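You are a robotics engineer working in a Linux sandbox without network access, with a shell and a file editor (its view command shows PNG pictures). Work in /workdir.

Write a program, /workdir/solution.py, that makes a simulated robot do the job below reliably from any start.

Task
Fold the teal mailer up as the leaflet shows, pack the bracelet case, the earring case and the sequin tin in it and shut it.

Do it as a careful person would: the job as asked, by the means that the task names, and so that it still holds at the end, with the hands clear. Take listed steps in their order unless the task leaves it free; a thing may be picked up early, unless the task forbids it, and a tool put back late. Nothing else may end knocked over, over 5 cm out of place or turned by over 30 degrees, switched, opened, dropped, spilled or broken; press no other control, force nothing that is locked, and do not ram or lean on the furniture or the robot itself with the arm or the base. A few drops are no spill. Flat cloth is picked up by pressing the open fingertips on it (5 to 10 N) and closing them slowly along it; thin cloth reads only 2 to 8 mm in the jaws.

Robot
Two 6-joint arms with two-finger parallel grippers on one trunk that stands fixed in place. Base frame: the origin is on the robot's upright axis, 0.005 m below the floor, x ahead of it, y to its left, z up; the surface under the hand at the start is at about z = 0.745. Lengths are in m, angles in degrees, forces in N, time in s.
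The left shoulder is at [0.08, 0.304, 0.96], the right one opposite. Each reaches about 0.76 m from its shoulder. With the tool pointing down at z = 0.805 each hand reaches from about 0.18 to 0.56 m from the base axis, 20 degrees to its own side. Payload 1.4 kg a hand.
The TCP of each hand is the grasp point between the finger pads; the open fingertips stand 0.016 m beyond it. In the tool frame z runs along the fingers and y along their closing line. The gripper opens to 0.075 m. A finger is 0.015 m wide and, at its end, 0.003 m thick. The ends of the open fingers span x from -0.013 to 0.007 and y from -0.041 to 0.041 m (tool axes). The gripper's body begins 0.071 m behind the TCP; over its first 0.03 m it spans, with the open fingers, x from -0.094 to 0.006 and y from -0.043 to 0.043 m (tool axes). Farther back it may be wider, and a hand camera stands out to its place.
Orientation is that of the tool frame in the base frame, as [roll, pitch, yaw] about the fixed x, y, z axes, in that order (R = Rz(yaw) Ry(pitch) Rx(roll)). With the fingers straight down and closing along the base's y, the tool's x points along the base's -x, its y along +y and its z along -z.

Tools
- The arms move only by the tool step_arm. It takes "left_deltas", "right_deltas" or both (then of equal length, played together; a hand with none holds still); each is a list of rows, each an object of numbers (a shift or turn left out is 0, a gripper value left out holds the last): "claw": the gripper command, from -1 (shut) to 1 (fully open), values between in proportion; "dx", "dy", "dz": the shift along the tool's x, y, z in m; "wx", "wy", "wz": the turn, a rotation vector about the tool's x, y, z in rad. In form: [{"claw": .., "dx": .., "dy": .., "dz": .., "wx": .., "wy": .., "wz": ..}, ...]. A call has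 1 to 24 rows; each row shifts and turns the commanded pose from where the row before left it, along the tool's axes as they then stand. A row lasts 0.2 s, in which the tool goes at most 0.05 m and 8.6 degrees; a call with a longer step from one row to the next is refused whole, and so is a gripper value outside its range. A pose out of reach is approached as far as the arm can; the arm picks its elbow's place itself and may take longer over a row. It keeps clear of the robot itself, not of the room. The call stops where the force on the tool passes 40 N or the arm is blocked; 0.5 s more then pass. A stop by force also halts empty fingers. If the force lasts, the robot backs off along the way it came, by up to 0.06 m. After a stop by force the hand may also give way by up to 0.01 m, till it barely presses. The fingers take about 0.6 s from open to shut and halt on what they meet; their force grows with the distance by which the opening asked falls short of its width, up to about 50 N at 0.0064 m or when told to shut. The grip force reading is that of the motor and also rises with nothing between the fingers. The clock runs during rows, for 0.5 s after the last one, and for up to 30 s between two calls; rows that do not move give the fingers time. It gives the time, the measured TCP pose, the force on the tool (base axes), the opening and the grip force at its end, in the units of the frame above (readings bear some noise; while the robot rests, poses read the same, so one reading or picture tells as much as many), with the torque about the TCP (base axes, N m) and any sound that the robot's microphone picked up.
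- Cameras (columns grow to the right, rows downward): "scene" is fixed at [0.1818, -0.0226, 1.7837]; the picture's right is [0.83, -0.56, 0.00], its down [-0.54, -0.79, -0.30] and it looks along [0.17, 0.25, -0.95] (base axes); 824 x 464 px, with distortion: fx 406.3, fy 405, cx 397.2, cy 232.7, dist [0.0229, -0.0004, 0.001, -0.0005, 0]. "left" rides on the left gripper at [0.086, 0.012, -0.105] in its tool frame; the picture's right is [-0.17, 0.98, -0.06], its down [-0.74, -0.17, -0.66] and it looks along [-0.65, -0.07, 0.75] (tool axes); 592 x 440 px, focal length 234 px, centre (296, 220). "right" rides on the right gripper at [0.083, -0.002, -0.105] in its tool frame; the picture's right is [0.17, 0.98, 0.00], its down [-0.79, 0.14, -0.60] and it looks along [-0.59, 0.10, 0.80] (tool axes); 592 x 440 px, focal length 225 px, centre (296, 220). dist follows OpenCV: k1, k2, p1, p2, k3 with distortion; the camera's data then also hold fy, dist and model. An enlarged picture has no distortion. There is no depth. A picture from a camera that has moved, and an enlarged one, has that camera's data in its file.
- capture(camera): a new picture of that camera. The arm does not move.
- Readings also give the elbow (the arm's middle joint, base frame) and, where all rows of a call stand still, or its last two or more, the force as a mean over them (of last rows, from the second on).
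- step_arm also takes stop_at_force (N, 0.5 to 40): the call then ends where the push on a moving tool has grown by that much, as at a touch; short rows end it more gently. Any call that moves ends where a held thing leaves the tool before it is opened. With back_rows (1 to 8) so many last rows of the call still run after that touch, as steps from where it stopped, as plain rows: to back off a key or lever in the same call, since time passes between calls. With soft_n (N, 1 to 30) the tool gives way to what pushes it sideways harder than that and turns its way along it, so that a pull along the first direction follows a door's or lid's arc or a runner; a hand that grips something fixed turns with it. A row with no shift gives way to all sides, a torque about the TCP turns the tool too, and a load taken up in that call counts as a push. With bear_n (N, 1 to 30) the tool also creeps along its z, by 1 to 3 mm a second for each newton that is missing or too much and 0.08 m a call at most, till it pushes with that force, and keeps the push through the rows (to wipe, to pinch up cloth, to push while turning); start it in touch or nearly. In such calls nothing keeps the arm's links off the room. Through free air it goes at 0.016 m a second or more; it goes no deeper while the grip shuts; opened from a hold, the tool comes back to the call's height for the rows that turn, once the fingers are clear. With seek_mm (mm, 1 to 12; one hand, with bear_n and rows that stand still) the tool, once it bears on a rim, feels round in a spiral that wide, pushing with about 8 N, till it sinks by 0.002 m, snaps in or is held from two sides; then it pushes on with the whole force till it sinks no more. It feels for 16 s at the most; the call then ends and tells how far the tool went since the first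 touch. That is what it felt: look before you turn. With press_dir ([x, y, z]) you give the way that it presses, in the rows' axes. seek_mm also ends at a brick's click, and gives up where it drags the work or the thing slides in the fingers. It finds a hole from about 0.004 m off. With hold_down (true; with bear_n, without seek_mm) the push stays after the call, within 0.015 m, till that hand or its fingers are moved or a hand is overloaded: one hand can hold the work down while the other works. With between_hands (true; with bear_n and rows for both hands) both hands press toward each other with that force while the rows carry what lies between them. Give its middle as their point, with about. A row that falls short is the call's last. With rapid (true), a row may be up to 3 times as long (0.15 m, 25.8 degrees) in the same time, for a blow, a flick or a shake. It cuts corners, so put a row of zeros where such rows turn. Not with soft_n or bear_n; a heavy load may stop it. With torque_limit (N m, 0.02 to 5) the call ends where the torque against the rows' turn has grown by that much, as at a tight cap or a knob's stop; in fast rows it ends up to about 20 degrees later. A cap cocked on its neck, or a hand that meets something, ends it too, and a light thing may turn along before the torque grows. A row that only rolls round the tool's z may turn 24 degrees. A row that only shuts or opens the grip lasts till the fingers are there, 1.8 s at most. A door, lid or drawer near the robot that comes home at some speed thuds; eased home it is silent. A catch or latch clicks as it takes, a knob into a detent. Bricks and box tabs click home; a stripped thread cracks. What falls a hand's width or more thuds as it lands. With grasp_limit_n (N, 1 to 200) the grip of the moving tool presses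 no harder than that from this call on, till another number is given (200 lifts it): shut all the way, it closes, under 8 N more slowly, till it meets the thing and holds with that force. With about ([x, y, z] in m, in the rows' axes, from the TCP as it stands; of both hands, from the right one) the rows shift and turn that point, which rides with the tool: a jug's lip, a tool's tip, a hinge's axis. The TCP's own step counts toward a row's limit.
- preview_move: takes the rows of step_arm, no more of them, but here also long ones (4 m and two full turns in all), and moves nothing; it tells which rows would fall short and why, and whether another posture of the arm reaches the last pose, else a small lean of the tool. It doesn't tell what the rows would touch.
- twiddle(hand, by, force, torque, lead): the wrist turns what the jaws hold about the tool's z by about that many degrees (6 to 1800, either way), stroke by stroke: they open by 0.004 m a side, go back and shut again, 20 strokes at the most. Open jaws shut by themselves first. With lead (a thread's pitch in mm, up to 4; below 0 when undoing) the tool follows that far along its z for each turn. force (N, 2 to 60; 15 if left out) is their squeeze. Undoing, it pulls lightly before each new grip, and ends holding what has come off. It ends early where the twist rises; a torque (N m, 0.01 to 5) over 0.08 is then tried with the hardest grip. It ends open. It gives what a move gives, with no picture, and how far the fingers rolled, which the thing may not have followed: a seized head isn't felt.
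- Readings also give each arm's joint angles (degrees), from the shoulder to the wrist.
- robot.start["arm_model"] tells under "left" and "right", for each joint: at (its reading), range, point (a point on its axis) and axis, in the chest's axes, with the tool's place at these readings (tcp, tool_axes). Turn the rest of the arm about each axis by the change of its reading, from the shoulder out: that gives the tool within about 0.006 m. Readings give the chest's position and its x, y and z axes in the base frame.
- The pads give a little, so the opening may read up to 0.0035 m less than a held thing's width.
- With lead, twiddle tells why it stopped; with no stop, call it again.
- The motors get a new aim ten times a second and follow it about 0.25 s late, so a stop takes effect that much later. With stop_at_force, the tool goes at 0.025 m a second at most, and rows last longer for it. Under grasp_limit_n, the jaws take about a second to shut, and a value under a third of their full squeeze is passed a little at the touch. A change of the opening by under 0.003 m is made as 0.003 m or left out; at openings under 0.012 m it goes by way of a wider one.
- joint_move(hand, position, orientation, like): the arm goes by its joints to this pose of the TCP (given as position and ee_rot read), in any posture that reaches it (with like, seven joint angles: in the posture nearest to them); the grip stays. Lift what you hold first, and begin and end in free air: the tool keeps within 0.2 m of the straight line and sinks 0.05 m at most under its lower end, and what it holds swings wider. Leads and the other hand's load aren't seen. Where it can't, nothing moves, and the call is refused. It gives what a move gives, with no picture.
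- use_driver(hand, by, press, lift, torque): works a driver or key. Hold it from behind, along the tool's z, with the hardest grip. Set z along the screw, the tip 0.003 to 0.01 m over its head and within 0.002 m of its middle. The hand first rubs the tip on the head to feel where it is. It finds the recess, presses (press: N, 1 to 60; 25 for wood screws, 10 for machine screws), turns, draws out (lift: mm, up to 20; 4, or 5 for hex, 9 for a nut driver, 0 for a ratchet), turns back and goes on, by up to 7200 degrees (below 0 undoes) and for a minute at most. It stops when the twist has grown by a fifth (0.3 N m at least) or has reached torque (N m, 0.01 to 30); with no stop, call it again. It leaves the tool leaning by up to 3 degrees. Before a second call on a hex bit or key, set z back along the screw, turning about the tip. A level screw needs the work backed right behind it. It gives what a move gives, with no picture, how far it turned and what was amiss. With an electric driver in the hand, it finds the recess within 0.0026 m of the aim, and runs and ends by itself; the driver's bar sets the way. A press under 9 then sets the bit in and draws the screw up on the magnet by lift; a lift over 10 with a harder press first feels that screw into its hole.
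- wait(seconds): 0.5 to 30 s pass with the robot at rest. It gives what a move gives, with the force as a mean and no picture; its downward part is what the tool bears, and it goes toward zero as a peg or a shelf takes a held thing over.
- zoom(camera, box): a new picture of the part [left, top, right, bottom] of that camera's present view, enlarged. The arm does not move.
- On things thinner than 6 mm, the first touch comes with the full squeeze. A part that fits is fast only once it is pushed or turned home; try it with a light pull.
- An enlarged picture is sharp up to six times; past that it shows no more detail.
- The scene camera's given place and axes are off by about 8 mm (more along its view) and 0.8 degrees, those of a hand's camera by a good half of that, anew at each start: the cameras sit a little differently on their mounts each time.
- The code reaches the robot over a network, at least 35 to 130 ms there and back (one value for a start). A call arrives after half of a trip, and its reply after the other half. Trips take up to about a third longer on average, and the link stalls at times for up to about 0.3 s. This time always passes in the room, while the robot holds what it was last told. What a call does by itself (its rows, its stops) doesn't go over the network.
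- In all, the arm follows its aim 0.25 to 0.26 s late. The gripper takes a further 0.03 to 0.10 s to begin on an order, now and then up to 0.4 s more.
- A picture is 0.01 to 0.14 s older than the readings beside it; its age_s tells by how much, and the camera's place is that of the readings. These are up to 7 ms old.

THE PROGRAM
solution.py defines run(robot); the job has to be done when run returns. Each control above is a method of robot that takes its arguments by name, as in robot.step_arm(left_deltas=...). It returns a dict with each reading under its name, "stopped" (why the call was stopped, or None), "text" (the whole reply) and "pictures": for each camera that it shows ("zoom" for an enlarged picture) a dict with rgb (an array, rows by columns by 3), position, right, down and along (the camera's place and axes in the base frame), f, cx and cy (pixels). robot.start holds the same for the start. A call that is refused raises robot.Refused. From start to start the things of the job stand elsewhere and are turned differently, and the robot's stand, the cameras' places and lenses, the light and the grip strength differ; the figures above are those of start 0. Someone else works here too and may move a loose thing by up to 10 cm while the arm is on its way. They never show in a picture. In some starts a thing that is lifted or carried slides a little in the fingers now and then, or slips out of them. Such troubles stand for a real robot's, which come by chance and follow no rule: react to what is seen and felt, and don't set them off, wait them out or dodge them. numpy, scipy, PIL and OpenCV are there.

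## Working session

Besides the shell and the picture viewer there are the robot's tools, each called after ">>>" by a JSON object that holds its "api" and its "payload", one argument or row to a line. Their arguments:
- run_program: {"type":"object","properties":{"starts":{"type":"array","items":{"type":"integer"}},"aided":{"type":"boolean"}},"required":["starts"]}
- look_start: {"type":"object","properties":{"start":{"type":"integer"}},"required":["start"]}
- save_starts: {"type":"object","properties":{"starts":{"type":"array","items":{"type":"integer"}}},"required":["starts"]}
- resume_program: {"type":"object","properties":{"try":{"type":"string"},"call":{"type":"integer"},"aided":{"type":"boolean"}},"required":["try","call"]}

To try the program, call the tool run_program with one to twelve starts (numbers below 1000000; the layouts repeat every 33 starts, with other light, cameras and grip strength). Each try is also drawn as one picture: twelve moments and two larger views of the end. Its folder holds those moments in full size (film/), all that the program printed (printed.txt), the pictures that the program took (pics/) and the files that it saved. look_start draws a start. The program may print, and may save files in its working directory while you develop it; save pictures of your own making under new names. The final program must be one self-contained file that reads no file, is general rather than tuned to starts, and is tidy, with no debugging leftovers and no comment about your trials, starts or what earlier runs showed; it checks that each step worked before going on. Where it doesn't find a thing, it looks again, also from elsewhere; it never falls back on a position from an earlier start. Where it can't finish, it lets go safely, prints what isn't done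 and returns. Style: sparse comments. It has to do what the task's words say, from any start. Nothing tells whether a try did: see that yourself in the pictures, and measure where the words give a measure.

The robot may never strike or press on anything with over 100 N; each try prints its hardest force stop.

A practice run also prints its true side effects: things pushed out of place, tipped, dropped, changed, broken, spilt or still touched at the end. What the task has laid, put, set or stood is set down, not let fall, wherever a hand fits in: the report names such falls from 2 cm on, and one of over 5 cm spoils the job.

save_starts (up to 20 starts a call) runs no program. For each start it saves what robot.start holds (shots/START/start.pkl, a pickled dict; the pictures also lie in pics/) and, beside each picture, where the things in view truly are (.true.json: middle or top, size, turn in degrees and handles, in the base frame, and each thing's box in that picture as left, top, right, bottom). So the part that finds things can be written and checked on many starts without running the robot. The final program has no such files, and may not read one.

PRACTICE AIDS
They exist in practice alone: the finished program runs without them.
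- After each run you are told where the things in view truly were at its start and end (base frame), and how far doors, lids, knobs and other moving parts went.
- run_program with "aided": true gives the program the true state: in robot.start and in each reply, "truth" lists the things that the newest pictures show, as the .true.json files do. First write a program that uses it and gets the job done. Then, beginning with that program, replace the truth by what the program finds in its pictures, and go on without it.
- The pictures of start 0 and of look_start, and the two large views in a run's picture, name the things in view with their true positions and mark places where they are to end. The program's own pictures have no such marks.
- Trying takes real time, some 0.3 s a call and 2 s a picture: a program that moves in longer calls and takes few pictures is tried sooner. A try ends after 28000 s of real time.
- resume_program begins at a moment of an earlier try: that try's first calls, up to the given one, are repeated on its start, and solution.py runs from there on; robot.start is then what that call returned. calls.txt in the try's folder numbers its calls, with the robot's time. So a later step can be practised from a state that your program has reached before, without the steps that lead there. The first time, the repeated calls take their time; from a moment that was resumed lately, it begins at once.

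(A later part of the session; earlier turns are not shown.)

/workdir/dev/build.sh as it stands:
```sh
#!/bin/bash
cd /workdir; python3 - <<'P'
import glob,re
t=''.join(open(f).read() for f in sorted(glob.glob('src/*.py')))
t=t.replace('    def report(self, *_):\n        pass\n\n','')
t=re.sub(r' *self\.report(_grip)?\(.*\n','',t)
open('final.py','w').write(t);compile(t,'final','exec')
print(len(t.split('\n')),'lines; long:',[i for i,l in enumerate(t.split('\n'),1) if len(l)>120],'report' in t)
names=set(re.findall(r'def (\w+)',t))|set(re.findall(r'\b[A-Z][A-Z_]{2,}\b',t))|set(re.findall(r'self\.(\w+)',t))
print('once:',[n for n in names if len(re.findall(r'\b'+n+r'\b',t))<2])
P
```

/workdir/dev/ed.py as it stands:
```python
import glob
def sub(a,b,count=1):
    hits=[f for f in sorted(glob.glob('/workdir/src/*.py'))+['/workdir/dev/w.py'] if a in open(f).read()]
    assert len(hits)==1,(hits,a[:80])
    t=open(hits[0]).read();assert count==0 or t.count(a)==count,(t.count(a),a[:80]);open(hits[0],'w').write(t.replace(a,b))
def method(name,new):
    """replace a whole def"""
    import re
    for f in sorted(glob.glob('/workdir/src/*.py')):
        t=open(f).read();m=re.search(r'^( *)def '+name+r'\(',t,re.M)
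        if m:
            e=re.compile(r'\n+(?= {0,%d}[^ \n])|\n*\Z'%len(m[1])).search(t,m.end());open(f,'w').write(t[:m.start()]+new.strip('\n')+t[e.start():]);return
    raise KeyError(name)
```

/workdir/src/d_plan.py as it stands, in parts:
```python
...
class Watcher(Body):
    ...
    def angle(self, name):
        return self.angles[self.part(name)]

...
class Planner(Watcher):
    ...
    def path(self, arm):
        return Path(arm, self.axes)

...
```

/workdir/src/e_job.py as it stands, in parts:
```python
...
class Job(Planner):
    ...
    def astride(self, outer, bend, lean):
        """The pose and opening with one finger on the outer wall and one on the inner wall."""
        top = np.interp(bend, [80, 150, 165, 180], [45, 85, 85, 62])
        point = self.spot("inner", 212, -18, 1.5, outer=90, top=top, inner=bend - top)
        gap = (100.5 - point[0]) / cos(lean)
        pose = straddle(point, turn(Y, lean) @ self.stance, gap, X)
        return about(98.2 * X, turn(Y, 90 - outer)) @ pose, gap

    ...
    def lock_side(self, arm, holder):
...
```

```bash
cd /workdir && cat src/e_job.py | sed -n 1,520p
```

```text
# --------------------------------------------------------------------- job

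SIDEWAYS = (380, 180, 5)
# Views of the blank for calibration: roll, lean ahead and aside, distance ahead, height.
OUTLOOKS = [(-80, -10, 0, 0, 100), (-30, -30, 20, 40, 130), (0, 0, 0, -20, 85), (30, -25, -20, 80, 120),
            (80, -15, 0, 0, 100)]
# Poses and openings in which a hand holds the left outer wall down.
HOLDS = [(frame(attitude(180, -28), (-135, -14, 2)), 70), (frame(attitude(0, -5, -3), (-148, 26, 2)), 50),
         (frame(attitude(180, -25), (-146, 31, 2)), 38)]
FRONT_HOLDS = [(-52, 180, -18), (-52, 180, -30)]
SIDE_TILTS = 10, 20, 32
# Each thing's place in the mailer, and the hand's camera side, tilt to the front and range of leans there.
SLOTS = {
    "bracelet case": (0, 30, 0, 20, (8, 24)),
    "earring case": (31, -20, 270, 0, (12, 22)),
    "sequin tin": (-32, -20, 270, 0, (12, 22)),
}
LOCKED = dict(front=89.5, back=89.5, front_ear=89.6, back_ear=89.6, outer=89.7, top=77, inner=102.3)
SPARE = 22
TUCK_LINE = -51
SWUNG, TUCKED = 116, 120
# From here the lid's front edge stands out against the table.
BEHIND_LID = frame(attitude(0, 35), (30, 120, 105))


class Job(Planner):
    def __init__(self, robot):
        super().__init__(robot)
        self.surveyed, self.latched, self.seated, self.packed = False, set(), set(), set()
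        self.packer = self.stance = self.board_home = None
        self.closed = False

    def survey(self):
        """Find the blank, then use its known outline to learn how the arms and cameras truly stand."""
        views = [self.scene_view(doubt=(10, 0.8))]
        try:
            self.box = self.find_blank(views[0])
        finally:
            self.map_room(views)
        shots = []
        for arm in (self.left, self.right):
            self.park(self.other(arm))
            aim = carry(self.box, [40 + 40 * arm.sign, 0, 0])
            for roll, ahead, aside, distance, height in OUTLOOKS:
                points = [(distance - short, 0, height + 12 * len(self.failed)) for short in range(0, 500, 20)]
                poses = frame(turn(Z, arm.bearing(aim)), aim) @ frame(attitude(180 + roll, ahead, aside), points)
                self.travel(arm, poses[np.argmax(np.minimum(arm.ease(poses), 3))], OPEN)
                shots.append((arm, arm.q, self.hand_view(arm, (10, 3))))
            views.append(self.scene_view(doubt=(10, 0.8)))
        self.park(self.right)
        views.append(self.scene_view(doubt=(10, 0.8)))
        if np.any(apart(self.box, self.find_blank(views[-1])) > [10, 3]):
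            raise Trouble("the mailer has moved")
        self.calibrate(shots)
        close = self.scene_view(carry(self.box, SKIN), (10, 0.8))
        fit = Fit([close], self.box, self.angles, FLAT)
        change = self.box @ invert(fit.box) @ fit.cameras[0] @ invert(close.pose)
        self.scene_error = change @ self.scene_error
        for view in views:
            view.pose = change @ view.pose
        self.map_room(views)
        self.board_home, self.surveyed = self.board, True

    def find_blank(self, view):
        rough = find_mailer(view, self.box, self.angles, range(-180, 180, 4))
        if rough is None:
            raise Trouble("the mailer is not in sight")
        return Fit([view], rough, self.angles, FLAT).box

    def map_room(self, views):
        self.things = {}
        self.note_board(views)
        self.room = Room(views, self.hand_view(self.left), self.box, self.board, self.things)
        self.right_limit = min([-300] + [pose[1, 3] - 130 for pose in self.things.values()])

    def note_board(self, views):
        seen = [self.things[name] for name in THINGS.keys() - self.packed if self.note_thing(name, views)]
        points = [pose[:3, 3] for pose in seen + [self.board] * self.surveyed]
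        board = find_board(views[-1], points, self.box[2, 3] + 4)
        self.board = board @ level(0, 0, 180 * (board[1, 1] < 0))
        if self.surveyed:
            self.room.set_out(self.board, self.things)

    def sight(self, shots, tilts=(0,)):
        """Each hand camera's pose in the blank's axes, from those of its views that show the blank well."""
        def fit_from(tilt):
            view.pose = arm.tip(q) @ arm.eye @ nudge([0, 0, 0, *tilt, 0])
            return Fit([view], self.box, self.angles, 1.5 * FLAT)

        sightings = []
        for arm, q, view in shots:
            fit = max(map(fit_from, product(tilts, tilts)), key=lambda fit: fit.score)
            if fit.matched > 60 and fit.share > 0.75:
                sightings.append((arm, q, invert(fit.box) @ fit.cameras[0]))
        if min(sum(arm is seer for seer, _, _ in sightings) for arm in self.arms.values()) < 3:
            raise Trouble("the hand cameras do not see the mailer well enough")
        return sightings

    def calibrate(self, shots):
        """Fit each joint's offset, each hand camera's seat and the blank's pose to the hands' views."""
        box, eyes = self.box, {arm: arm.eye for arm in self.arms.values()}
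        doubt = np.r_[25, 25, 12, 3, np.repeat([0.6, 2.3, 2, 3, 0.3] * 2, 3)]

        def misfit(state, sightings):
            self.box = box @ level(*state[:2], state[3], state[2])
            for (arm, eye), own in zip(eyes.items(), state[4:].reshape(2, -1)):
                arm.adjust(own[:6], own[6:9])
                arm.eye = eye @ nudge(own[9:])
            errors = [invert(arm.tip(q)) @ self.box @ camera @ invert(arm.eye) for arm, q, camera in sightings]
            return np.concatenate([np.r_[error[:3, 3] / 0.7, np.degrees(rotvec(error[:3, :3])) / 0.2]
                                   for error in errors] + [state / doubt])

        for tilts in ((0, -4, 4), (0,), (0,)):
            errors = partial(misfit, sightings=self.sight(shots, tilts))
            errors(least_squares(errors, 0 * doubt, x_scale=doubt, loss="soft_l1").x)

    def note_thing(self, name, views, support=BOARD):
        """Take the best patch on the table for the thing, favouring one near where it was last seen."""
        def doubt(error, pose):
            return error + length(pose[:2, 3] - self.things.get(name, pose)[:2, 3]) / 100

        height = self.box[2, 3] - HALF_CARD + support
        found = [(error, pose) for view in views for error, pose in find_thing(view, name, height)
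                 if error < 4.5 and (not self.room or self.room.depth(pose[:3, 3]) > -15)]
        if found:
            self.things[name] = min(found, key=lambda patch: doubt(*patch))[1]
        return bool(found)

    def room_to_board(self, shift=0.0):
        """How far the blank would be from the board's own place, after moving so far away from it."""
        card = carry(self.box, EDGE) + shift * self.board_home[:3, 1]
        return clearance(cKDTree(carry(self.board_home, BOARD_SKIN)), card).min()

    def board_shift(self):
        return carry(invert(self.board_home), self.board[:3, 3])[1]

    def free_blank(self):
        """Draw the blank clear of the board. A board that lies on it comes along, and is pushed back."""
        if self.room_to_board() < 8:
            shift = next(shift for shift in range(0, 600, 5) if self.room_to_board(shift) > 25)
            boxes = frame(origin=np.outer(np.linspace(0, shift, 4), self.board_home[:3, 1])) @ self.box
            min(self.grips(), key=lambda grip: self.strain(grip[1], boxes).max())[0](boxes)
        else:
            self.push_board_back()
        self.stand_clear()
        self.note_board([self.scene_view()])

    def push_board_back(self):
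        def keys(camera, lean):
            return [invert(self.box) @ board @ frame(attitude(camera, 0, lean), (0, BOARD_HALF[1] + off, height))
                    for board, off, height in ((self.board, 30, 70), (self.board, 30, -1), (self.board_home, 10, -1))]

        def plan(camera, lean, hold, _):
            return {self.right: keys(camera, lean), self.left: [hold, moved(hold, z=60)]}

        variants = [(abs(lean) / 5, "right", camera, lean, *hold)
                    for camera, lean, hold in product((90, -90), (0, -10, 10), HOLDS)]
        camera, lean, hold, gap = self.station(plan, variants, place_of(self.box), moves=0)
        above, begin, end = self.box @ keys(camera, lean)
        self.approach((self.right, invert(self.box) @ above, OPEN), (self.left, moved(hold, z=60), gap))
        self.press_on(self.left, hold, 22)
        self.steer(Path(self.right).line(moved(begin, z=12), 12))
        self.steer(Path(self.right).line(begin, 3).stay(2, force=-Z).line(end, 5), tries=3)
        self.play(Path(self.right).unload().shift(*(10 * self.board_home[:3, 1]), rows=2).shift(z=70))
        self.lift_off(self.left, 50)
        self.look(self.left)

    def lift_flap(self, side, flap, places, roll, home=None):
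        """Start a flat flap: press down inside its hinge and outside its edge, squeeze, and roll inward."""
        _, hinge, outward, outline = PANELS.get(flap) or PANELS["right " + flap]
        self.side = side
        before = self.angle(flap)
        width = (max(np.array(outline) @ outward[:2]) - hinge) * cos(before)
        wide = min(width + 14, OPEN)

        def pose(camera, along, height, lean, gap=width + 6):
            point = (hinge - 7) * outward + along * np.cross(Z, outward) + height * Z
            return straddle(point, attitude(heading(outward) + camera, *(-lean * outward[:2])), gap, outward)

        def plan(arm, camera, along, roll):
            return {arm: [pose(camera, along, *key) for key in ((2, -4), (45, -4), (2, roll))]}

        variants = [(short / 2, side, arm, camera, along, roll - short)
                    for arm, camera, along, short in product(self.arms.values(), (90, -90), places, (0, 7, 14))]
        arm, camera, along, roll = self.station(plan, variants, home or place_of(self.box))
        pose = partial(pose, camera, along)
        self.approach((arm, pose(45, -4, wide), wide))
        with suppress(Slipped):
            lean = self.catch_edge(arm, partial(pose, gap=wide), width, outward)
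            path = self.path(arm).line(pose(2, lean + 4), rows=8).line(pose(2, max(8, lean + 5)), rows=2)
            for lean in np.linspace(8, roll, 7)[1:]:
                path.line(pose(2, lean), 30)
            path.stay(2).line(pose(2, roll - 18), rows=3)
            self.play(path.line(pose(2, roll - 18, OPEN), rows=2, gap=OPEN, force=-8 * Z))
        self.play(self.path(arm).line(pose(10, 0, OPEN), rows=5, gap=OPEN, relax=True).shift(z=55), grasp_limit_n=200)
        self.expect(12, **{flap: max(before, 15)})
        self.look(arm)

    def catch_edge(self, arm, pose, width, outward):
        """Squeeze at one lean after another till a fingertip catches the edge. If they stray, set them down anew."""
        def stray():
            return (arm.tip() - arm.tip(arm.goal))[:3, 3] @ self.axes[:3, :3] @ outward

        wide, landed, shift = arm.gap, np.inf, 0
        for lean in np.arange(-4, 6, 1.2):
            if abs(stray() - landed) > 5 or stray() + shift < -5:
                shift = np.clip(1 - landed, 0, 6)
                axes = self.axes @ frame(origin=shift * outward)
                self.steer(Path(arm, axes).line(pose(12, lean), 10, rows=3, relax=True), within=1.5, tries=3)
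                self.play(Path(arm, axes).line(pose(2, lean), 3).stay().stay(4, force=-25 * Z))
                landed = stray()
            self.play(Path(arm, axes).line(pose(2, lean)).jaws(width - 2).stay(), grasp_limit_n=13)
            self.report_grip(arm, lean, width)
            if self.opening(arm) > width + 1.5:
                return lean
            self.play(Path(arm).jaws(wide))
        raise Trouble("the fingers do not catch the flap")

    def on_wall(self, wall, u, angle, lean, tilt, reach):
        """A pose with the shut fingertips on the outside of the front or back wall."""
        way = PANELS[wall][2][1]
        outside = np.interp(angle, [100, 150], [4, 1.5]) + max(0, 10 * sin(67 - angle))
        point = self.spot(wall, u, way * (61.5 + np.interp(angle, [84, 110], [reach, 50])), outside, **{wall: angle})
        return frame(turn(X, -way * lean) @ attitude(0, tilt), point)

    def crease(self, arm, wall, pose, goal=156):
        """Press a wall far down over the floor, and let it rise slowly so that it stays upright."""
        way = PANELS[wall][2][1]
        for count in range(14):
            _, v, z = carry(invert(self.box), arm.tip()[:3, 3])
            angle, force = heading([way * v - 61.5, z]), 14 + min(0.6 * count, 4)
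            if count and angle > goal - 2:
                break
            self.play(self.path(arm).line(pose(np.clip(angle + 3, 143, goal)), rows=5,
                                          force=-force * (0.15 * way * Y + Z)))
        path = self.path(arm).line(pose(148), rows=5, force=(0, -way, -3))
        for angle in (135, 120, 108, 98, 90, 83, 76, 68):
            path.line(pose(angle), rows=3, relax=True)
        self.play(path.shift(0, 40 * way, 40))
        self.expect(8, **{wall: 88})
        self.expect(15, **{f"{side} {wall} ear": -25 for side in SIGN})

    def raise_back(self):
        """Swing the lid up by its tuck flap, so that the back wall stays half raised, then push the wall over."""
        def under_tuck(angle, radius=212):
            return frame(turn(X, -40) @ attitude(0, 15), turn(X, angle) @ [30, radius, 0] + 61.5 * Y)

        def pose(angle):
            return self.on_wall("back", 30, angle, np.interp(angle, [88, 140], [40, 28]), 12, 62)

        def behind(angle):
            _, v, z = (turn(X, min(angle, 80) - 88) - np.eye(3)) @ [0, 48, 150]
            return moved(pose(84), 0, v + max(-52 - z, 0), max(z, -52))

        def plan(arm):
            keys = [under_tuck(9, 262), under_tuck(1), under_tuck(60), under_tuck(SWUNG)] * flat
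            return {arm: [*keys, behind(50), pose(84), pose(156)], self.other(arm): [hold, moved(hold, z=70)]}

        flat, hold = int(self.angle("back") < 40), frame(turn(X, 48) @ attitude(0), (30, -40, 2))
        arm, = self.station(plan, [(0, side, arm) for side, arm in self.arms.items()], SIDEWAYS)
        holder = self.other(arm)
        start = heading(self.spot("lid", 0, 243.9)[1:] - [61.5, 0]) + 1
        first = under_tuck(max(start - 10, 9), 262) if flat else moved(behind(self.angle("back")), 0, 40, 25)
        self.approach((arm, first, NARROW), (holder, moved(hold, z=70), 8))
        self.press_on(holder, hold, 14)
        if flat:
            self.steer(self.path(arm).line(under_tuck(max(start - 3, 1), 255), 10), within=1, tries=3)
            off_table = np.clip(2 * (arm.tip() - arm.tip(arm.goal))[2, 3], 0, 6)
            self.steer(self.path(arm).line(moved(under_tuck(max(start - 3, 1), 252), z=off_table), rows=2, relax=True)
                       .shift(y=-30, step=5))
            for angle in start + (SWUNG - start) * np.linspace(0, 1, 15)[1:] ** 1.5:
                self.follow(arm, [under_tuck(angle, np.interp(angle, [10, 60], [222, 212]))], step=12)
            path = self.path(arm)
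            for angle in np.linspace(SWUNG, 42, 20):
                path.line(under_tuck(angle), relax=True)
            self.play(path)
            self.expect(10, back=52)
            self.look(arm)
        if self.angle("back") >= 40:
            self.steer(self.path(arm).line(behind(self.angle("back"))))
            self.follow(arm, map(behind, np.arange(self.angle("back"), 80, 10)[1:]))
            self.follow(arm, map(pose, np.linspace(84, 137, 7)), step=8)
            self.crease(arm, "back", pose)
            self.expect(10, lid=-8)
        self.lift_off(holder)
        self.look(holder, unsure=["back", "lid"])

    def raise_front(self):
        def on_wall(lean, tilt, angle):
            return self.on_wall("front", -22, angle, max(lean, np.interp(angle, [80, 140], [38, 30])), tilt, 53)

        def plan(arm, pose, hold, _):
            return {arm: [moved(pose(30), 0, -25, 40), moved(pose(30), y=-15), pose(90), pose(156)],
                    self.other(arm): [hold, moved(hold, z=60)]}

        stances = [(0, 30, 5), (3, 44, 5), (3, 30, 18), (6, 44, 18)]
        arm, pose, hold, gap = self.station(plan, [
            (cost, side, arm, partial(on_wall, *stance), *hold)
            for side, arm, (cost, *stance), hold in product(SIGN, self.arms.values(), stances, HOLDS[1:])])
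        holder = self.other(arm)
        self.approach((arm, moved(pose(self.angle("front")), 0, -25, 40), NARROW), (holder, moved(hold, z=60), gap))
        self.press_on(holder, hold, 22)
        begin = self.angle("front")
        self.steer(self.path(arm).line(moved(pose(begin), y=-15), 10), within=1, tries=3)
        self.follow(arm, map(pose, np.linspace(begin + 3, 137, int((137 - begin) / 9))))
        self.crease(arm, "front", pose)
        self.lift_off(holder, 50)
        self.look(arm, holder, unsure=["front"])

    def fold_ear(self, side, end):
        """Turn an ear in, with the other hand holding the far outer wall down."""
        arm = self.arms[side]
        holder = self.other(arm)

        def entry(pose, skew):
            begin = self.angle(end + "_ear")
            return moved(pose(begin), 33, 28, 65) if end == "back" else pose(begin, None, 60, skew)

        def plan(hold, _, pose, skew):
            keys = [pose(angle) for angle in np.linspace(self.angle(end + "_ear") + skew, 160, 6)]
            keys += [self.off_back_ear()] * (end == "back")
            return {arm: [entry(pose, skew), *keys], holder: [hold, moved(hold, z=60)]}

        variants = [(0, side, *hold, self.on_back_ear, 0) for hold in HOLDS[:2]]
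        if end == "front":
            variants = [((skew + lean - 15) / 16, side, *hold, partial(self.on_front_ear, lean), skew)
                        for hold, lean, skew in product(HOLDS[:2], (15, 30), (0, 14, 28, 40))]
        hold, gap, pose, skew = self.station(plan, variants)
        self.approach((arm, entry(pose, skew), NARROW if end == "back" else 45), (holder, moved(hold, z=60), gap))
        self.press_on(holder, hold, 22)
        self.push_back_ear(arm) if end == "back" else self.turn_front_ear(arm, pose, skew)
        self.expect(12, **{end + "_ear": 84})
        self.lift_off(holder, 50)
        self.look(arm, holder, unsure=[end + "_ear"])

    def on_back_ear(self, angle):
        marks = [0, 30, 66, 84, 100, 118, 160]
        stance = [np.interp(angle, marks, values) for values in (
            [-90, -92, -100, -78, -42, -18, -5], [40, 41, 36, 26, 25, 25, 25], [-8, -16, -38, -40, -34, -26, -24])]
        wall = np.interp(angle, [0, 40], [self.angle("back"), 83])
        return frame(attitude(*stance), self.spot("back_ear", 140.3, 75.5, 6, back_ear=angle, back=wall))

    def off_back_ear(self):
        return moved(self.on_back_ear(65), 30, -20, 80)

    def push_back_ear(self, arm):
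        pose, begin = self.on_back_ear, self.angle("back_ear")
        self.steer(self.path(arm).line(moved(pose(begin), 8, 28, 3), 12))
        self.follow(arm, map(pose, [*np.linspace(begin + 5, 158, int((158 - begin) / 15)), 158]), limit=23)
        path = self.path(arm)
        for angle in (140, 125, 110, 98, 88, 78, 65):
            path.line(pose(angle), rows=2, relax=True)
        self.play(path.line(self.off_back_ear()))

    def on_front_ear(self, lean, angle, wall=84, above=0, skew=0):
        wall = wall or self.angle("front")
        return frame(turn(X, 90 - wall) @ turn(Z, angle + skew) @ attitude(180, -lean),
                     self.spot("front_ear", 133.3, -96.5 - above, front_ear=angle, front=wall))

    def turn_front_ear(self, arm, pose, skew):
        begin = self.angle("front_ear")
        self.steer(self.path(arm).line(pose(begin, None, 35, skew)))
        self.steer(self.path(arm).line(pose(begin, None, 0, skew), 10))
        self.clamp(self.path(arm).stay(gap=16).line(pose(begin + skew, None), rows=4, gap=0), 15)
        for angles in np.split(np.linspace(begin + skew, 160, 19)[1:], 3):
            path = self.path(arm)
            for angle in angles:
                path.line(pose(angle))
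            self.steer(path, tries=1)
        path = self.path(arm)
        for angle in np.linspace(160, 90, 14):
            path.line(pose(angle, 85), relax=True)
        self.play(path.stay(3, gap=30))
        self.play(self.path(arm).line(pose(90, 85, 55)), grasp_limit_n=200)

    def on_inner(self, outer, inner, slope, reach, outside=0):
        """The pose in which the jaws hold the inner wall by its faces."""
        return frame(turn(Y, 90 - slope) @ self.stance,
                     self.spot("inner", 168 + reach, -14, outside, outer=outer, top=0, inner=inner))

    def astride(self, outer, bend, lean):
        """The pose and opening with one finger on the outer wall and one on the inner wall."""
        top = np.interp(bend, [80, 150, 165, 180], [45, 85, 85, 62])
        point = self.spot("inner", 212, -18, 1.5, outer=90, top=top, inner=bend - top)
        gap = (100.5 - point[0]) / cos(lean)
        pose = straddle(point, turn(Y, lean) @ self.stance, gap, X)
        return about(98.2 * X, turn(Y, 90 - outer)) @ pose, gap

    def fold_side(self, side):
        """Raise a side wall and roll its inner wall over the ears till the tabs click into the floor."""
        arm, self.side = self.arms[side], side
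        holder = self.other(arm)
        if self.angle("outer") >= 25 and self.bend >= 50 and not self.latched and len(self.failed) % 3 == 2:
            self.brace_back(arm, holder)
        else:
            self.prepare_side(arm, holder)
        self.clicked, upright = False, self.angle("outer") > 80
        try:
            self.lock_side(arm, holder)
        finally:
            if self.clicked or upright:
                self.latched.add(side)
        self.look(arm, unsure=["outer"])
        if self.locked(side):
            self.fix(**LOCKED)

    def prepare_side(self, arm, holder):
        """Hold the mailer by its front wall, and crease the side wall where it is not creased yet."""
        def plan(way, tilt):
            self.stance = attitude(270, 0, -tilt)
            grip = self.on_inner(0, 20, 50, 46)
            return {arm: [self.on_ear(80), backed(grip, 60), grip, self.on_inner(97, 7, 104, 46), self.on_top(10, 106),
                          *self.lock_keys()],
                    holder: self.front_keys(*way)}

        way, tilt = self.station(plan, [(abs(tilt - 20) / 12, arm.name, way, tilt)
                                        for way, tilt in product(FRONT_HOLDS, SIDE_TILTS)])
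        self.stance = attitude(270, 0, -tilt)
        flat = self.angle("outer") < 25
        first = backed(self.on_ear(self.angle("back")) if flat else self.astride(45, 95, 7)[0], 60)
        self.approach((arm, first, 24), (holder, self.over_front(*way), 32))
        self.take_front(holder, *way)
        self.play(self.path(holder).stay(3, force=-16 * Z))
        if flat:
            self.square_back(arm, self.on_ear)
            self.play(self.path(arm).unload().jaws(20).back(50), grasp_limit_n=200)
            self.raise_side(arm)
            self.crease_top(arm)
        elif self.bend < 50:
            self.travel(arm, placed(self.axes, self.on_top(self.angle("outer"), self.bend - 5, 100)), 28)
            self.crease_top(arm)

    def brace_back(self, arm, holder):
        """Hold the mailer by the far back ear, so that the back wall stays upright."""
        def on_far_ear(tilt, wall):
            point = self.spot("back_ear", 138, 98, back=wall, back_ear=self.angles[holder.name + " back ear"])
            return frame(attitude(270, 0, -tilt), point * [-1, 1, 1])

        def plan(tilt, hold):
            self.stance = attitude(270, 0, -tilt)
            return {arm: self.lock_keys(), holder: [hold(90), backed(hold(80), 60)]}

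        tilt, hold = self.station(plan, [(abs(tilt - 20) / 12, arm.name, tilt, partial(on_far_ear, far_tilt))
                                         for tilt, far_tilt in product(SIDE_TILTS, (20, 32, 42))])
        self.stance = attitude(270, 0, -tilt)
        self.approach((arm, backed(self.astride(45, 95, 7)[0], 60), 24),
                      (holder, backed(hold(self.angle("back")), 60), 24))
        self.square_back(holder, hold)
        self.play(self.path(holder).stay(3, force=-11 * Z))

    @property
    def bend(self):
        return self.angle("top") + self.angle("inner")

    def on_ear(self, wall):
        return frame(self.stance, self.spot("back_ear", 138, 98, back=wall))

    def square_back(self, arm, pose):
        """Pull the back wall upright by an ear, since its ears have to fit under the side walls' tops."""
        self.steer(self.path(arm).line(pose(self.angle("back")), 10))
        self.clamp(self.path(arm), 20)
        self.steer(self.path(arm).line(pose(93), rows=6, force=(0, -2, -6)).stay(2))
        self.expect(5, back=86)

    def on_top(self, outer, top, reach=0):
        return frame(turn(Y, 90 - outer - top) @ self.stance, self.spot("top", 159 + reach, -14, outer=outer, top=top))

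    def raise_side(self, arm):
        begin = self.angle("outer")
        reach, least = np.interp(self.bend, [12, 28], [54, 42]), np.clip(begin + self.bend, 50, 104)
        slack = (62 - reach) * sin(max(50 - self.bend, 0))
        around = self.on_inner(begin, self.bend, least, reach, slack / 2 - 2)
        held = self.on_inner(begin + 8, least - begin - 8, least, reach)
        self.travel(arm, placed(self.axes, backed(around, 50)), 24)
        self.steer(self.path(arm).line(backed(around, 28), 12), within=1.5, tries=3)
        self.steer(self.path(arm).line(around, 7))
        self.clamp(self.path(arm).stay(gap=slack + 2).line(held, rows=5, gap=0), 20)
        for outer in np.linspace(begin + 18, 97, 8):
            slope = max(np.interp(outer, [8, 40, 97], [50, 75, 104]), least)
            self.follow(arm, [self.on_inner(outer, slope - outer, slope, reach)])
        path = self.path(arm)
        for outer in (85, 70, 55, 45):
            path.line(self.on_inner(outer, 15, outer + 15, reach), relax=True)
        self.play(path.stay(2, gap=28), grasp_limit_n=200)
        self.expect(10, outer=43, inner=15)
        self.look(arm)

    def crease_top(self, arm):
        """Clamp the inner wall together with the narrow top, so that only the top's outer crease can bend."""
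        begin = self.angle("outer"), self.bend - 5
        self.steer(self.path(arm).line(self.on_top(*begin, 13), 8), within=2)
        self.steer(self.path(arm).line(self.on_top(*begin), 4), within=1, tries=3)
        self.clamp(self.path(arm), 200)
        self.follow(arm, [self.on_top(*angles) for angles in np.linspace(begin, (10, 106), 7)[1:]])
        path = self.path(arm)
        for angles in np.linspace((10, 106), (50, 55), 5)[1:]:
            path.line(self.on_top(*angles), rows=2, relax=True)
        self.play(path.stay(2, gap=24).line(self.on_top(50, 55, 90)).shift(40))
        self.expect(10, outer=45, top=55, inner=10)

    def on_side(self, lean, height):
        return frame(turn(Y, -lean) @ self.stance, (95.5, -18, height))

    def lock_keys(self):
        return [self.astride(45, 95, 7)[0], self.astride(90, 150, -6)[0], self.on_side(14, 47)]

    def lock_side(self, arm, holder):
        pose, gap = self.astride(self.angle("outer") - 6, 95, 7)
        self.travel(arm, placed(self.axes, backed(pose, 75)), gap + 6)
        self.look(arm)
        begin = self.angle("outer")
        pose, gap = self.astride(begin - 6, 95, 7)
        self.steer(self.path(arm).line(backed(pose, 55)).line(backed(pose, 25), 12))
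        self.play(self.path(arm).line(pose, 7))
        for outer in np.linspace(begin + 8, 90, 4):
            pose, gap = self.astride(outer, 90, np.interp(outer, [begin, 90], [9, 18]))
            self.follow(arm, [pose], gap=gap)
        path = self.path(arm)
```

```bash
cd /workdir && cat src/e_job.py | sed -n 520,950p; cat dev/y5.py
```

```text
        path = self.path(arm)
        for bend in (105, 120, 135, 150, 160, 170, 180):
            pose, gap = self.astride(90, bend, np.interp(bend, [90, 150, 180], [18, -6, 0]))
            path.line(pose, rows=2, gap=gap - 2, force=-3 * sin(bend) * Z)
        self.play(path.stay(3, gap=0), grasp_limit_n=35)
        self.expect(12, outer=90, top=76, inner=103)
        if not self.clicked:
            self.play(self.path(arm).stay(2, gap=15, relax=True).line(self.on_side(0, 50), rows=4).stay(2))
            self.play(self.path(arm).jaws(0))
        self.rock_side(arm, (6, 12))
        path = self.path(holder).unload().stay(3, gap=max(holder.gap, 35))
        self.play(path.shift(x=-60, z=105 - path.pose[2, 3]))
        self.park(holder)
        self.rock_side(arm, (18, 24, 30, 36))
        # Jaws that squeeze without leaning would lever the tabs out again, so they open first.
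        self.play(self.path(arm).stay(2, force=-5 * Z).stay(gap=13).stay(gap=18).stay(gap=26).stay(3, gap=48))
        path = self.path(arm).unload(2)
        self.play(path.shift(z=95 - path.pose[2, 3], step=14), grasp_limit_n=200)
        self.doubt[:3] = 12, 12, 5
        self.expect(1, **LOCKED)

    def rock_side(self, arm, leans):
        """Lean inward with the doubled wall in the jaws, which draws the tabs down into their slots."""
        for lean in leans:
            if not self.clicked:
                self.play(self.path(arm).line(self.on_side(lean, 47), rows=4, force=-12 * Z).stay(2))

    def seat_side(self, side):
        """Press on a locked wall's top, so that its tabs go all the way home."""
        def pose(camera, tilt, height):
            return frame(turn(X, tilt) @ attitude(camera), (90.5 + 2 * cos(camera), -8, height))

        def plan(arm, *stance):
            return {arm: [pose(*stance, 64), pose(*stance, 120)]}

        arm, *stance = self.station(plan, [(0, side, *way) for way in product(self.arms.values(), (0, 180), (10, 20))])
        self.approach((arm, pose(*stance, 110), NARROW))
        self.steer(self.path(arm).line(pose(*stance, 78), 10))
        self.press_on(arm, pose(*stance, 64), 19)
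        missed = apart(arm.tip(), arm.tip(arm.goal))[0] > 12
        self.lift_off(arm, 45)
        self.fix(**LOCKED | dict(top=87, inner=92.5))
        self.look(arm)
        if not missed:
            self.seated.add(side)

    def locked(self, side):
        return side in self.latched and self.angles[side + " outer"] > 80

    def seek(self, name):
        """Look for a thing from above, and then with the hands' cameras from several places."""
        self.stand_clear()
        whole = self.scene_view()
        self.note_board([whole])
        near = self.things.get(name, self.board)[:3, 3]
        if self.note_thing(name, [self.scene_view(near + 170 * COMPASS)]) or self.note_thing(name, [whole]):
            return
        for x, y in sorted(product((330, 470), range(-300, 401, 175)), key=lambda place: length(place - near[:2])):
            arm = self.left if y > 0 else self.right
            point = np.array([x, y, self.box[2, 3] + 200])
            self.park(self.other(arm))
            with suppress(Trouble):
                self.travel(arm, frame(turn(Z, arm.bearing(point)) @ attitude(180, -15), point))
                if self.note_thing(name, [self.hand_view(arm)]):
                    return
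        raise Trouble(f"the {name} is not in sight")

    def place_in_mailer(self, name):
        return carry(invert(self.axes), self.things[name][:3, 3])[:2]

    def lies_inside(self, name):
        return np.all(np.abs(self.place_in_mailer(name)) < [90, 60])

    def grasp(self, arm, name):
        """The best way to grip a thing where it lies: its cost, the pose in the thing's axes, and the lean."""
        _, width, period, _ = THINGS[name]
        span = SLOTS[name][-1]
        yaws, leans = (values.ravel() for values in np.meshgrid(range(0, 360, period), range(-40, 41, 4)))
        grips = frame(turn(Z, yaws) @ turn(Y, leans) @ attitude(0), np.outer(2.5 + 7 * np.abs(sin(leans)), Z))
        poses = self.things[name] @ grips
        near = [carry(pose, rim(other)) for other, pose in self.things.items() if other != name]
        tall = self.room.fixed[self.room.fixed[:, 2] > self.box[2, 3] + 15]
        obstacles = cKDTree(np.vstack([*near, tall, carry(self.box, skin(self.angles))]))
        room = clearance(obstacles, arm.balls(arm.inverse(poses), width + SPARE), RADII).min(-1)
        cost = (lack(arm.ease(poses), 3) + lack(arm.ease(moved(poses, z=70)), 3) / 20 + lack(room, 8) / 2
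                + (leans - np.clip(leans, *span)) ** 2 / 20 + np.abs(leans - 15) / 50)
        # Each new attempt favours another side.
        best = np.argmin(cost + bool(self.failed) * cos(heading(poses[:, :2, 0].T) - 140 * len(self.failed)))
        return cost[best], grips[best], leans[best]

    def slot(self, name, lean):
        """The hand's pose when a thing, gripped at that lean, touches the mailer's floor."""
        long, width, *_ = THINGS[name]
        u, v, camera, tilt, span = SLOTS[name]
        slant = abs(lean - np.clip(lean, *span))
        height = 4.5 + width / 2 * sin(tilt) + min(long / 2 * sin(slant), 8)
        return frame(turn(X, tilt) @ turn(Z, camera) @ attitude(0, np.clip(lean, *span)), (u, v, height))

    def pack(self, name):
        """Put a thing in its place. The hand that packs the first thing packs them all."""
        def plan(arm):
            slot = self.slot(name, self.grasp(arm, name)[2])
            return {arm: [slot, moved(slot, z=60)]}

        def cost(arm):
            return sum(self.grasp(arm, thing)[0] for thing in self.things) if not self.packed else 0

        self.seek(name)
        if not self.lies_inside(name):
            arms = [self.packer] if self.packer and self.packed else self.arms.values()
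            least = min(map(cost, arms))
            self.packer, = self.station(plan, [(cost(arm) - least, arm.name, arm) for arm in arms])
            self.bring(self.packer, name)
            self.look(self.packer)
            self.stand_clear(self.packer)
        area = np.vstack([pose[:3, 3] + 170 * COMPASS for pose in (self.box, self.things[name])])
        if self.note_thing(name, [self.scene_view(area)], 2 * HALF_CARD):
            if not self.lies_inside(name):
                raise Trouble(f"the {name} is not in the mailer")
            if self.place_in_mailer(name)[1] - THINGS[name][1] / 2 < TUCK_LINE and len(self.failed) < 4:
                self.move_back(self.packer, name)
        self.packed.add(name)
        del self.things[name]
        self.room.set_out(self.board, self.things)

    def move_back(self, arm, name):
        """Take a thing out of the way of the tuck flap."""
        slot = self.slot(name, 15)
        here = moved(slot, *self.place_in_mailer(name) - slot[:2, 3])
        self.approach((arm, moved(here, z=85), THINGS[name][1] + 10))
        self.steer(self.path(arm).line(moved(here, z=25), 10), within=1.5)
        self.play(self.path(arm).line(here, 4).jaws(0).stay(2), grasp_limit_n=12)
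        self.check_grip(arm, name)
        self.lay(arm, name, *placed(self.axes, np.array([here, slot])))

    def bring(self, arm, name):
        pose, lean = self.pick_up(arm, name)
        off_grip = frame(origin=carry(invert(pose), arm.tip()[:3, 3]) * [1, 0, 1])
        slot, pose = self.slot(name, lean) @ off_grip, pose @ off_grip
        try:
            self.play(Path(arm).line(moved(pose, z=70), 12))
            self.travel(arm, placed(self.axes, moved(slot, y=-6, z=85)), bulk=25)
            self.confirm(arm)
            self.check_grip(arm, name)
            self.set_down(arm, name, placed(self.axes, moved(slot, y=-6)), placed(self.axes, slot))
        except Trouble:
            if arm.gap == 0:
                self.check_grip(arm, name)
                self.play(Path(arm).shift(z=max(0, pose[2, 3] + 85 - arm.tip()[2, 3])))
                self.travel(arm, moved(pose, z=70), bulk=25)
                self.set_down(arm, name, pose, pose)
            raise

    def pick_up(self, arm, name):
        """Grip a thing, feeling with the fingertips whether it lies on the board or on the table."""
        self.park(self.other(arm))
        self.travel(arm, moved(self.things[name] @ self.grasp(arm, name)[1], z=70), THINGS[name][1] + SPARE)
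        if not self.note_thing(name, [self.hand_view(arm)]):
            raise Trouble(f"the {name} is not in sight")
        _, grip, lean = self.grasp(arm, name)
        pose = self.things[name] @ grip
        self.travel(arm, moved(pose, z=60))
        self.steer(Path(arm).line(moved(pose, z=25), 12), within=1.5, tries=3)
        view = self.hand_view(arm)

        def over_thing(support):
            if not self.note_thing(name, [view], support) or length((self.things[name] - pose)[:2, 3]) > 15:
                raise Trouble(f"the {name} has moved")
            return frame(pose[:3, :3], carry(self.things[name], grip[:3, 3]))

        pose = over_thing(BOARD)
        self.play(Path(arm).line(moved(pose, z=20)).line(moved(pose, z=-BOARD - 3), 4).stay(3, force=-3 * Z))
        above = (arm.tip() - pose)[2, 3]
        if above > 7:
            raise Trouble(f"the fingers do not get round the {name}")
        pose = over_thing(np.clip(BOARD + above + 2.5, -2, BOARD + 4))
        self.steer(Path(arm).line(pose, rows=3, force=0 * Z), within=2)
        self.play(Path(arm).jaws(0).stay(2), grasp_limit_n=12)
        self.check_grip(arm, name)
        return pose, lean

    def check_grip(self, arm, name):
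        if abs(self.opening(arm) - THINGS[name][1]) > 6:
            raise Trouble(f"the {name} is not in the jaws")

    def set_down(self, arm, name, landing, end):
        self.steer(Path(arm).line(moved(landing, z=70)), within=1.5)
        self.steer(Path(arm).line(moved(landing, z=20), 10), within=1.5)
        self.lay(arm, name, landing, end)

    def lay(self, arm, name, landing, end):
        """Come in just above the ground, so as to push aside what is in the way rather than land on it."""
        self.play(Path(arm).line(moved(landing, z=6), 4).line(moved(end, z=5), 3).line(end, 3).stay(2))
        self.play(Path(arm).jaws(THINGS[name][1] + 8))
        self.play(Path(arm).back(14, step=5).shift(z=75, step=12), grasp_limit_n=200)

    def on_wing(self, angle):
        """The pose in which the jaws hold a wing by its faces; they close askew on a flat one."""
        tilt = self.angle("back") + self.angle("lid") - 90
        stance = turn(X, tilt) @ turn(Z, -max(angle, 24)) @ attitude(0, 50)
        return frame(stance, self.spot("wing", 123, 196, wing=angle))

    def astride_wing(self, angle, outside=0):
        """The pose and opening with one finger on a wing and one behind the lid."""
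        outside += np.interp(angle, [0, 90, 160], [9, 5.5, 2.7])
        lid = self.angle("lid") + np.interp(angle, [40, 65, 100], [0, 5, 2])
        gap = 40 * sin(angle) - outside * cos(angle) + HALF_CARD + np.interp(angle, [30, 80, 105, 135], [0, 12, 12, 0])
        gap = max(gap, NARROW)
        stance = turn(X, lid + np.interp(angle, [20, 70], [16, 3])) @ attitude(180, 42)
        return straddle(self.spot("wing", 127.3, 179.5, outside, wing=angle, lid=lid), stance, gap, Y), gap

    def fold_wing(self, side):
        """Turn a wing forward and pinch it onto the lid, while the other hand holds the front wall."""
        arm = self.arms[side]
        holder = self.other(arm)

        def plan(way):
            grips = [backed(self.on_wing(0), 50), self.on_wing(0), self.on_wing(80)]
            return {arm: grips + [self.beside_wing(40), *(self.astride_wing(angle)[0] for angle in (40, 110, 178))],
                    holder: self.front_keys(*way)}

        way, = self.station(plan, [(0, side, way) for way in FRONT_HOLDS])
        flat = self.angle("wing") < 30
        first = backed(self.on_wing(self.angle("wing")), 50) if flat else self.beside_wing(self.angle("wing"))
        self.approach((arm, first, 40), (holder, self.over_front(*way), 32))
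        self.take_front(holder, *way)
        self.play(self.path(holder).stay(3, force=-16 * Z))
        if flat:
            self.turn_wing(arm)
        self.pinch_wing(arm)
        self.leave_front(holder, *way)
        self.look(arm, unsure=["wing"])

    def turn_wing(self, arm):
        self.steer(self.path(arm).line(self.on_wing(self.angle("wing")), 10))
        self.clamp(self.path(arm).stay(gap=16).line(self.on_wing(24), rows=4, gap=0), 20)
        self.follow(arm, map(self.on_wing, (42, 60, 78)))
        path = self.path(arm).line(self.on_wing(60), rows=4, relax=True).line(self.on_wing(40), rows=4)
        self.play(path.jaws(24).back(50), grasp_limit_n=200)
        self.expect(10, wing=38)

    def beside_wing(self, angle):
        return moved(self.astride_wing(angle, 14)[0], x=30)

    def pinch_wing(self, arm):
        gap = self.astride_wing(self.angle("wing"), 14)[1]
        self.travel(arm, placed(self.axes, self.beside_wing(self.angle("wing"))), gap)
        self.look(arm)
        begin = self.angle("wing")
        pose, gap = self.astride_wing(begin, 14)
        self.steer(self.path(arm).line(pose, 12, gap=gap))
        for angles in np.split(np.linspace(begin, 178, 13)[1:], 6):
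            path = self.path(arm)
            for angle in angles:
                pose, gap = self.astride_wing(angle)
                path.line(pose, gap=gap, force=-1.5 * (sin(angle) * X + max(0, cos(angle)) * Y))
            self.steer(path, tries=1, grasp_limit_n=30)
        path = self.path(arm).jaws(0).stay(2)
        for angle in np.linspace(178, 70, 12)[1:]:
            pose, gap = self.astride_wing(angle)
            path.line(pose, rows=2, gap=max(path.gap, gap + np.interp(angle, [95, 125], [14, 0])), relax=True)
        self.play(path.shift(50))
        self.play(self.path(arm).shift(0, -60, 20), grasp_limit_n=200)
        self.expect(10, wing=92)

    def fold_tuck(self):
        """Tip the tuck flap forward in the throat of the open jaws. It stays springy, which holds the lid shut."""
        def throat(angle, above=0, ahead=0):
            begin, laid_back = min(self.angle("tuck"), 50), min(self.angle("lid") + 11, 0)
            lid = np.interp(angle, [begin, 70], [self.angle("lid"), laid_back - 10])
            lean = laid_back + np.interp(angle, [begin, 60], [8, 21])
            point = self.spot("tuck", 45, 300, tuck=angle, lid=lid) - (2 + ahead) * Y
            return backed(straddle(point, turn(X, lean) @ attitude(0), OPEN, Y), above - 87)

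        def plan(arm):
            over = throat(20, 38, 25)
            return {arm: [moved(over, x=150), over, throat(115), throat(50, 97)]}

        arm, = self.station(plan, [(0, side, arm) for side, arm in self.arms.items()])
        self.approach((arm, moved(throat(self.angle("tuck"), 38, 25), x=150), OPEN))
        begin = self.angle("tuck")
        self.steer(self.path(arm).line(throat(begin, 38, 25)).line(throat(begin, 10, 3), 10))
        path = self.path(arm)
        for angle in np.linspace(begin + 20, 118, 7):
            path.line(throat(angle), rows=4, force=turn(X, min(self.angle("lid") + 11, 0)) @ [0, 0.5, -4])
        for angle in np.linspace(118, 50, 8)[1:]:
            path.line(throat(angle), rows=2, relax=True)
        self.play(path.line(throat(50, 97)))
        self.expect(12, tuck=52)
        self.look(arm, unsure=["tuck"])

    def astride_tuck(self, lid, tuck=TUCKED, outside=0, behind=0):
        """The pose and opening with one finger on the tuck flap and one behind the lid."""
        point = self.spot("tuck", 20, 289, 1.5 + outside, tuck=tuck, lid=lid)
        hinge = self.spot("lid", 20, 243.9, HALF_CARD, lid=lid) - point
        lean = turn(X, np.interp(lid + tuck, [85, 112, 125, 145, 168, 188], [18, 8, 8, 18, 18, 38]))
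        _, jaws, up = lean.T
        normal = turn(X, self.angle("back") + lid) @ Z
        gap = behind + max(hinge @ jaws, hinge @ normal / (jaws @ normal) if hinge @ up > 0 else 0)
        return straddle(point, lean @ attitude(0), min(gap, OPEN), Y), min(gap, OPEN)

    def on_lid(self, lid, lean, gap):
        """The pose with the rear fingertip on the lid."""
        return straddle(self.spot("lid", 20, 200, HALF_CARD, lid=lid), turn(X, lean) @ attitude(0), gap, -Y)

    def shut(self):
        """Swing the lid down with the tuck flap pinched in, let the flap out behind the front wall, and press."""
        inside = self.angle("lid") > 60 and self.angle("tuck") > 80

        def entry():
            if inside:
                return moved(self.on_lid(self.angle("lid"), 0, 68), z=40), 68
            return self.astride_tuck(self.angle("lid"), self.angle("tuck"), 18, 14)

        def plan(arm):
            swing = [self.astride_tuck(lid)[0] for lid in (0, 40, 70)]
            return {arm: [entry()[0], *swing, self.on_lid(90, 0, 68), BEHIND_LID]}

        arm, = self.station(plan, [(0, side, arm) for side, arm in self.arms.items()])
        self.approach((arm, *entry()))
        pose, gap = entry()
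        self.steer(self.path(arm).line(pose, gap=gap), within=1.5)
        if not inside:
            self.tuck_in(arm)
        self.play(self.path(arm).line(self.on_lid(90, 0, 68), rows=8).stay(4, force=-9 * Z).stay(2))
        self.play(self.path(arm).unload().back(12, rows=8).shift(z=80))
        self.expect(10, lid=89, tuck=88)
        self.travel(arm, placed(self.axes, BEHIND_LID), 20)
        self.look(arm, unsure=["lid", "tuck"])
        self.closed = self.angle("lid") >= 87

    def tuck_in(self, arm):
        def go(lid, tuck=TUCKED, behind=0, tries=1):
            pose, gap = self.astride_tuck(lid, tuck, 0, behind)
            miss = self.steer(self.path(arm).line(pose, rows=3, gap=gap, force=-3 * Z), 2.5, tries, gain=0.5)
            if miss > 16 and lid < 32:
                raise Trouble("a finger is caught on the lid's crease")
            return gap

        begin = self.angle("lid"), self.angle("tuck")
        pinched = np.clip(50, begin[0], begin[0] + 10)
        for angles in np.linspace(begin, (pinched, TUCKED), 5)[1:-1]:
            go(*angles, behind=14)
        go(pinched, behind=12, tries=3)
        for lid in np.linspace(pinched, 70, 8):
            gap = go(lid)
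        path = self.path(arm)
        for lid, lean, gap in ((70, 30, gap), (70, 22, gap), (71, 14, gap + 4), (73, 7, gap + 10), (76, 0, 68)):
            path.line(self.on_lid(lid, lean, gap), rows=3, gap=gap)
        self.play(path)

    def steps(self):
        """Each step's name, its work, the test that it is done, and the hinges that it turns."""
        def folding(name, hinge, angle, work, *arguments):
            return name, partial(work, *arguments), lambda: self.angles[hinge] >= angle, [hinge]

        yield "find the mailer", self.survey, lambda: self.surveyed, []
        yield "free the blank", self.free_blank, lambda: self.room_to_board() >= 8 and self.board_shift() < 20, []
        yield ("start the front wall", partial(self.lift_flap, "right", "front", (-35, 35), 52),
               lambda: self.towable, ["front"])
        for side in SIGN:
            yield folding(f"start the {side} wall", side + " inner", 14, self.lift_flap, side, "inner", (0,), 52)
        yield folding("start the tuck flap", "tuck", 14, self.lift_flap, "right", "tuck", (-25, 25), 38, SIDEWAYS)
        yield folding("raise the back wall", "back", 80, self.raise_back)
        yield folding("raise the front wall", "front", 80, self.raise_front)
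        for side, end in product(("right", "left"), ("back", "front")):
            yield folding(f"turn the {side} {end} ear in", f"{side} {end} ear", 70, self.fold_ear, side, end)
        for side in ("right", "left"):
            yield f"lock the {side} wall", partial(self.fold_side, side), partial(self.locked, side), [side + " outer"]
        for side in ("right", "left"):
            yield (f"press the {side} wall home", partial(self.seat_side, side),
                   lambda side=side: side in self.seated, [])
        for name in THINGS:
            yield f"pack the {name}", partial(self.pack, name), lambda name=name: name in self.packed, []
        for side in ("right", "left"):
            yield folding(f"fold the {side} wing", side + " wing", 84, self.fold_wing, side)
        yield folding("fold the tuck flap", "tuck", 42, self.fold_tuck)
        yield "shut the lid", self.shut, lambda: self.closed, ["lid", "tuck"]

    def let_go(self):
        """Open the jaws a little, draw the hands back and park them."""
        for arm in self.arms.values():
            with suppress(Trouble):
                gap = np.clip(self.opening(arm) + 12, arm.gap, OPEN)
                self.play(Path(arm).unload().jaws(gap), grasp_limit_n=200)
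                if length((arm.tip() - self.rest(arm))[:3, 3]) > 50:
                    self.play(Path(arm).back(25, step=8).shift(z=50))
        for arm in self.arms.values():
            with suppress(Trouble):
                self.park(arm)

    def recover(self, hinges):
        self.let_go()
        if self.surveyed:
            self.doubt = np.maximum(self.doubt, 2.5 * self.drift)
            for around, span in ((130, 90), (700, 180)):
                with suppress(Trouble):
                    self.look(unsure=hinges, around=around, span=span)
                    break
            with suppress(Trouble):
                if hinges:
                    self.inspect([*dict.fromkeys(hinges + ["front"] * (not self.latched))])
            if self.things:
                self.note_board([self.scene_view()])

    def attempt(self, name, work, done, hinges):
        self.failed = []
        while len(self.failed) < 8 and not done():
            try:
                work()
            except (Trouble, ValueError) as trouble:
                print(f"While trying to {name}: {trouble}.")
                self.recover(hinges)
            self.failed.append(self.chosen)
        return done()


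def run(robot):
    job = Job(robot)
    steps = list(job.steps())
    try:
        while steps and job.attempt(*steps[0]):
            steps.pop(0)
    finally:
        job.let_go()
        left = ", ".join(name for name, *_ in steps)
        print(f"Not done: {left}." if steps else "The mailer is packed and shut.")
import os;os.chdir('/tmp')
import sys;sys.path.insert(0,'/workdir/dev');import w
from w import *
s=Job.__new__(Job);n,T,s.__dict__=pickle.load(open('/workdir/runs/150_start367/ck01.pkl','rb'))
s.side='left';print(s.left.limits.T)
for p in [(341,315,-94),(380,250,-90),(430,240,-90),(410,110,-90)]:
  s.box=level(*p,s.box[2,3])
  for tilt in SIDE_TILTS:
    s.stance=attitude(270,0,-tilt);o=f'{p} {tilt}'
    for outer,k in((45,0),(39,0),(34,0),(28,0),(28,6)):
        P=placed(s.axes,np.array([backed(s.astride(outer,95+k,7-k)[0],b) for b in (0,55,75)]));o+=f' |{outer},{k} {s.left.ease(P).round()}>{np.array([s.left.ease(s.left.eased(x)) for x in P]).min():.0f}'
    print(o.replace('  ',' '),s.left.inverse(P)[2].round())
```

```bash
cd /workdir && cp -r src old/src_151 2>/dev/null; python3 - <<'P'
import sys;sys.path.insert(0,'dev')
from ed import *
sub("np.clip(begin + self.bend, 50, 104)","np.clip(begin + self.bend, 50, 100)")
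sub("[8, 40, 97], [50, 75, 104]","[8, 40, 97], [50, 75, 100]")
sub('''    def lock_side(self, arm, holder):
        pose, gap = self.astride(self.angle("outer") - 6, 95, 7)
''','''    def lock_side(self, arm, holder):
        def entry():
            low = max(0, 40 - self.angle("outer"))
            return self.astride(self.angle("outer") - 6, 95 + low, 7 - low)

        pose, gap = entry()
''')
sub('''        pose, gap = self.astride(begin - 6, 95, 7)
''','''        pose, gap = entry()
''')
P
sed -n 505,530p src/e_job.py; bash dev/build.sh; cat dev/dd.sh; cat dev/all.sh; nproc
```

```text
    def lock_keys(self):
        return [self.astride(45, 95, 7)[0], self.astride(90, 150, -6)[0], self.on_side(14, 47)]

    def lock_side(self, arm, holder):
        def entry():
            low = max(0, 40 - self.angle("outer"))
            return self.astride(self.angle("outer") - 6, 95 + low, 7 - low)

        pose, gap = entry()
        self.travel(arm, placed(self.axes, backed(pose, 75)), gap + 6)
        self.look(arm)
        begin = self.angle("outer")
        pose, gap = entry()
        self.steer(self.path(arm).line(backed(pose, 55)).line(backed(pose, 25), 12))
        self.play(self.path(arm).line(pose, 7))
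        for outer in np.linspace(begin + 8, 90, 4):
            pose, gap = self.astride(outer, 90, np.interp(outer, [begin, 90], [9, 18]))
            self.follow(arm, [pose], gap=gap)
        path = self.path(arm)
        for bend in (105, 120, 135, 150, 160, 170, 180):
            pose, gap = self.astride(90, bend, np.interp(bend, [90, 150, 180], [18, -6, 0]))
            path.line(pose, rows=2, gap=gap - 2, force=-3 * sin(bend) * Z)
        self.play(path.stay(3, gap=0), grasp_limit_n=35)
        self.expect(12, outer=90, top=76, inner=103)
        if not self.clicked:
2255 lines; long: [] False
once: ['INTER_LINEAR', 'TCP', 'CC_STAT_AREA', 'MORPH_GRADIENT', 'CHAIN_APPROX_NONE', 'run', 'MORPH_CLOSE', 'RETR_EXTERNAL', 'BORDER_CONSTANT', 'MORPH_ELLIPSE']
cd /workdir;(python3 dev/dry.py a "$1" & python3 dev/dry.py b "$2"; wait) | grep -v ^While
python3 - <<'P'
import re,os;V=os.environ.get('V')
for d in 'ab':
    t=open(f'/tmp/dry{d}/log.txt').read().replace("'","").replace(', ',',').replace('left','L').replace('right','R')
    for blk in t.split('=== ')[1:]:
        o=''
        for st in re.split(r'\n(?=\[\d+\])',blk):
            L=st.split('\n');x=[]
            for l in L[1:]:
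                l=' '.join(l.split())
                if l.startswith('station'):
                    if '>' in l:
                        if V or int(l.split()[1].split('>')[1])>20:x.append(l[8:])
                    elif int(l.split()[1])>15:x.append(l[8:])
                elif l.startswith('travel'):
                    v=[int(k) for k in re.findall(r'-?\d+',l)]
                    if min(v)<-6:x.append(f'T{l[7]}{min(v)}@{v.index(min(v))}/{len(v)-1}')
                elif l and not l.startswith(('STOP','DONE')):x.append(l.replace('crowd,strain,risk',''))
            if x or not o:o+=(L[0].split()[0] if o else L[0])+' '+' '.join(x)+' '
        print(o+'\n')
P
cd /workdir; bash dev/dd.sh "range(0,33,2)" "range(1,33,2)" | grep . | sed -E 's/\[0\] box \[[^]]*\]//; s/  +/ /g' | sort -k2 -n > /tmp/all.txt
2
```

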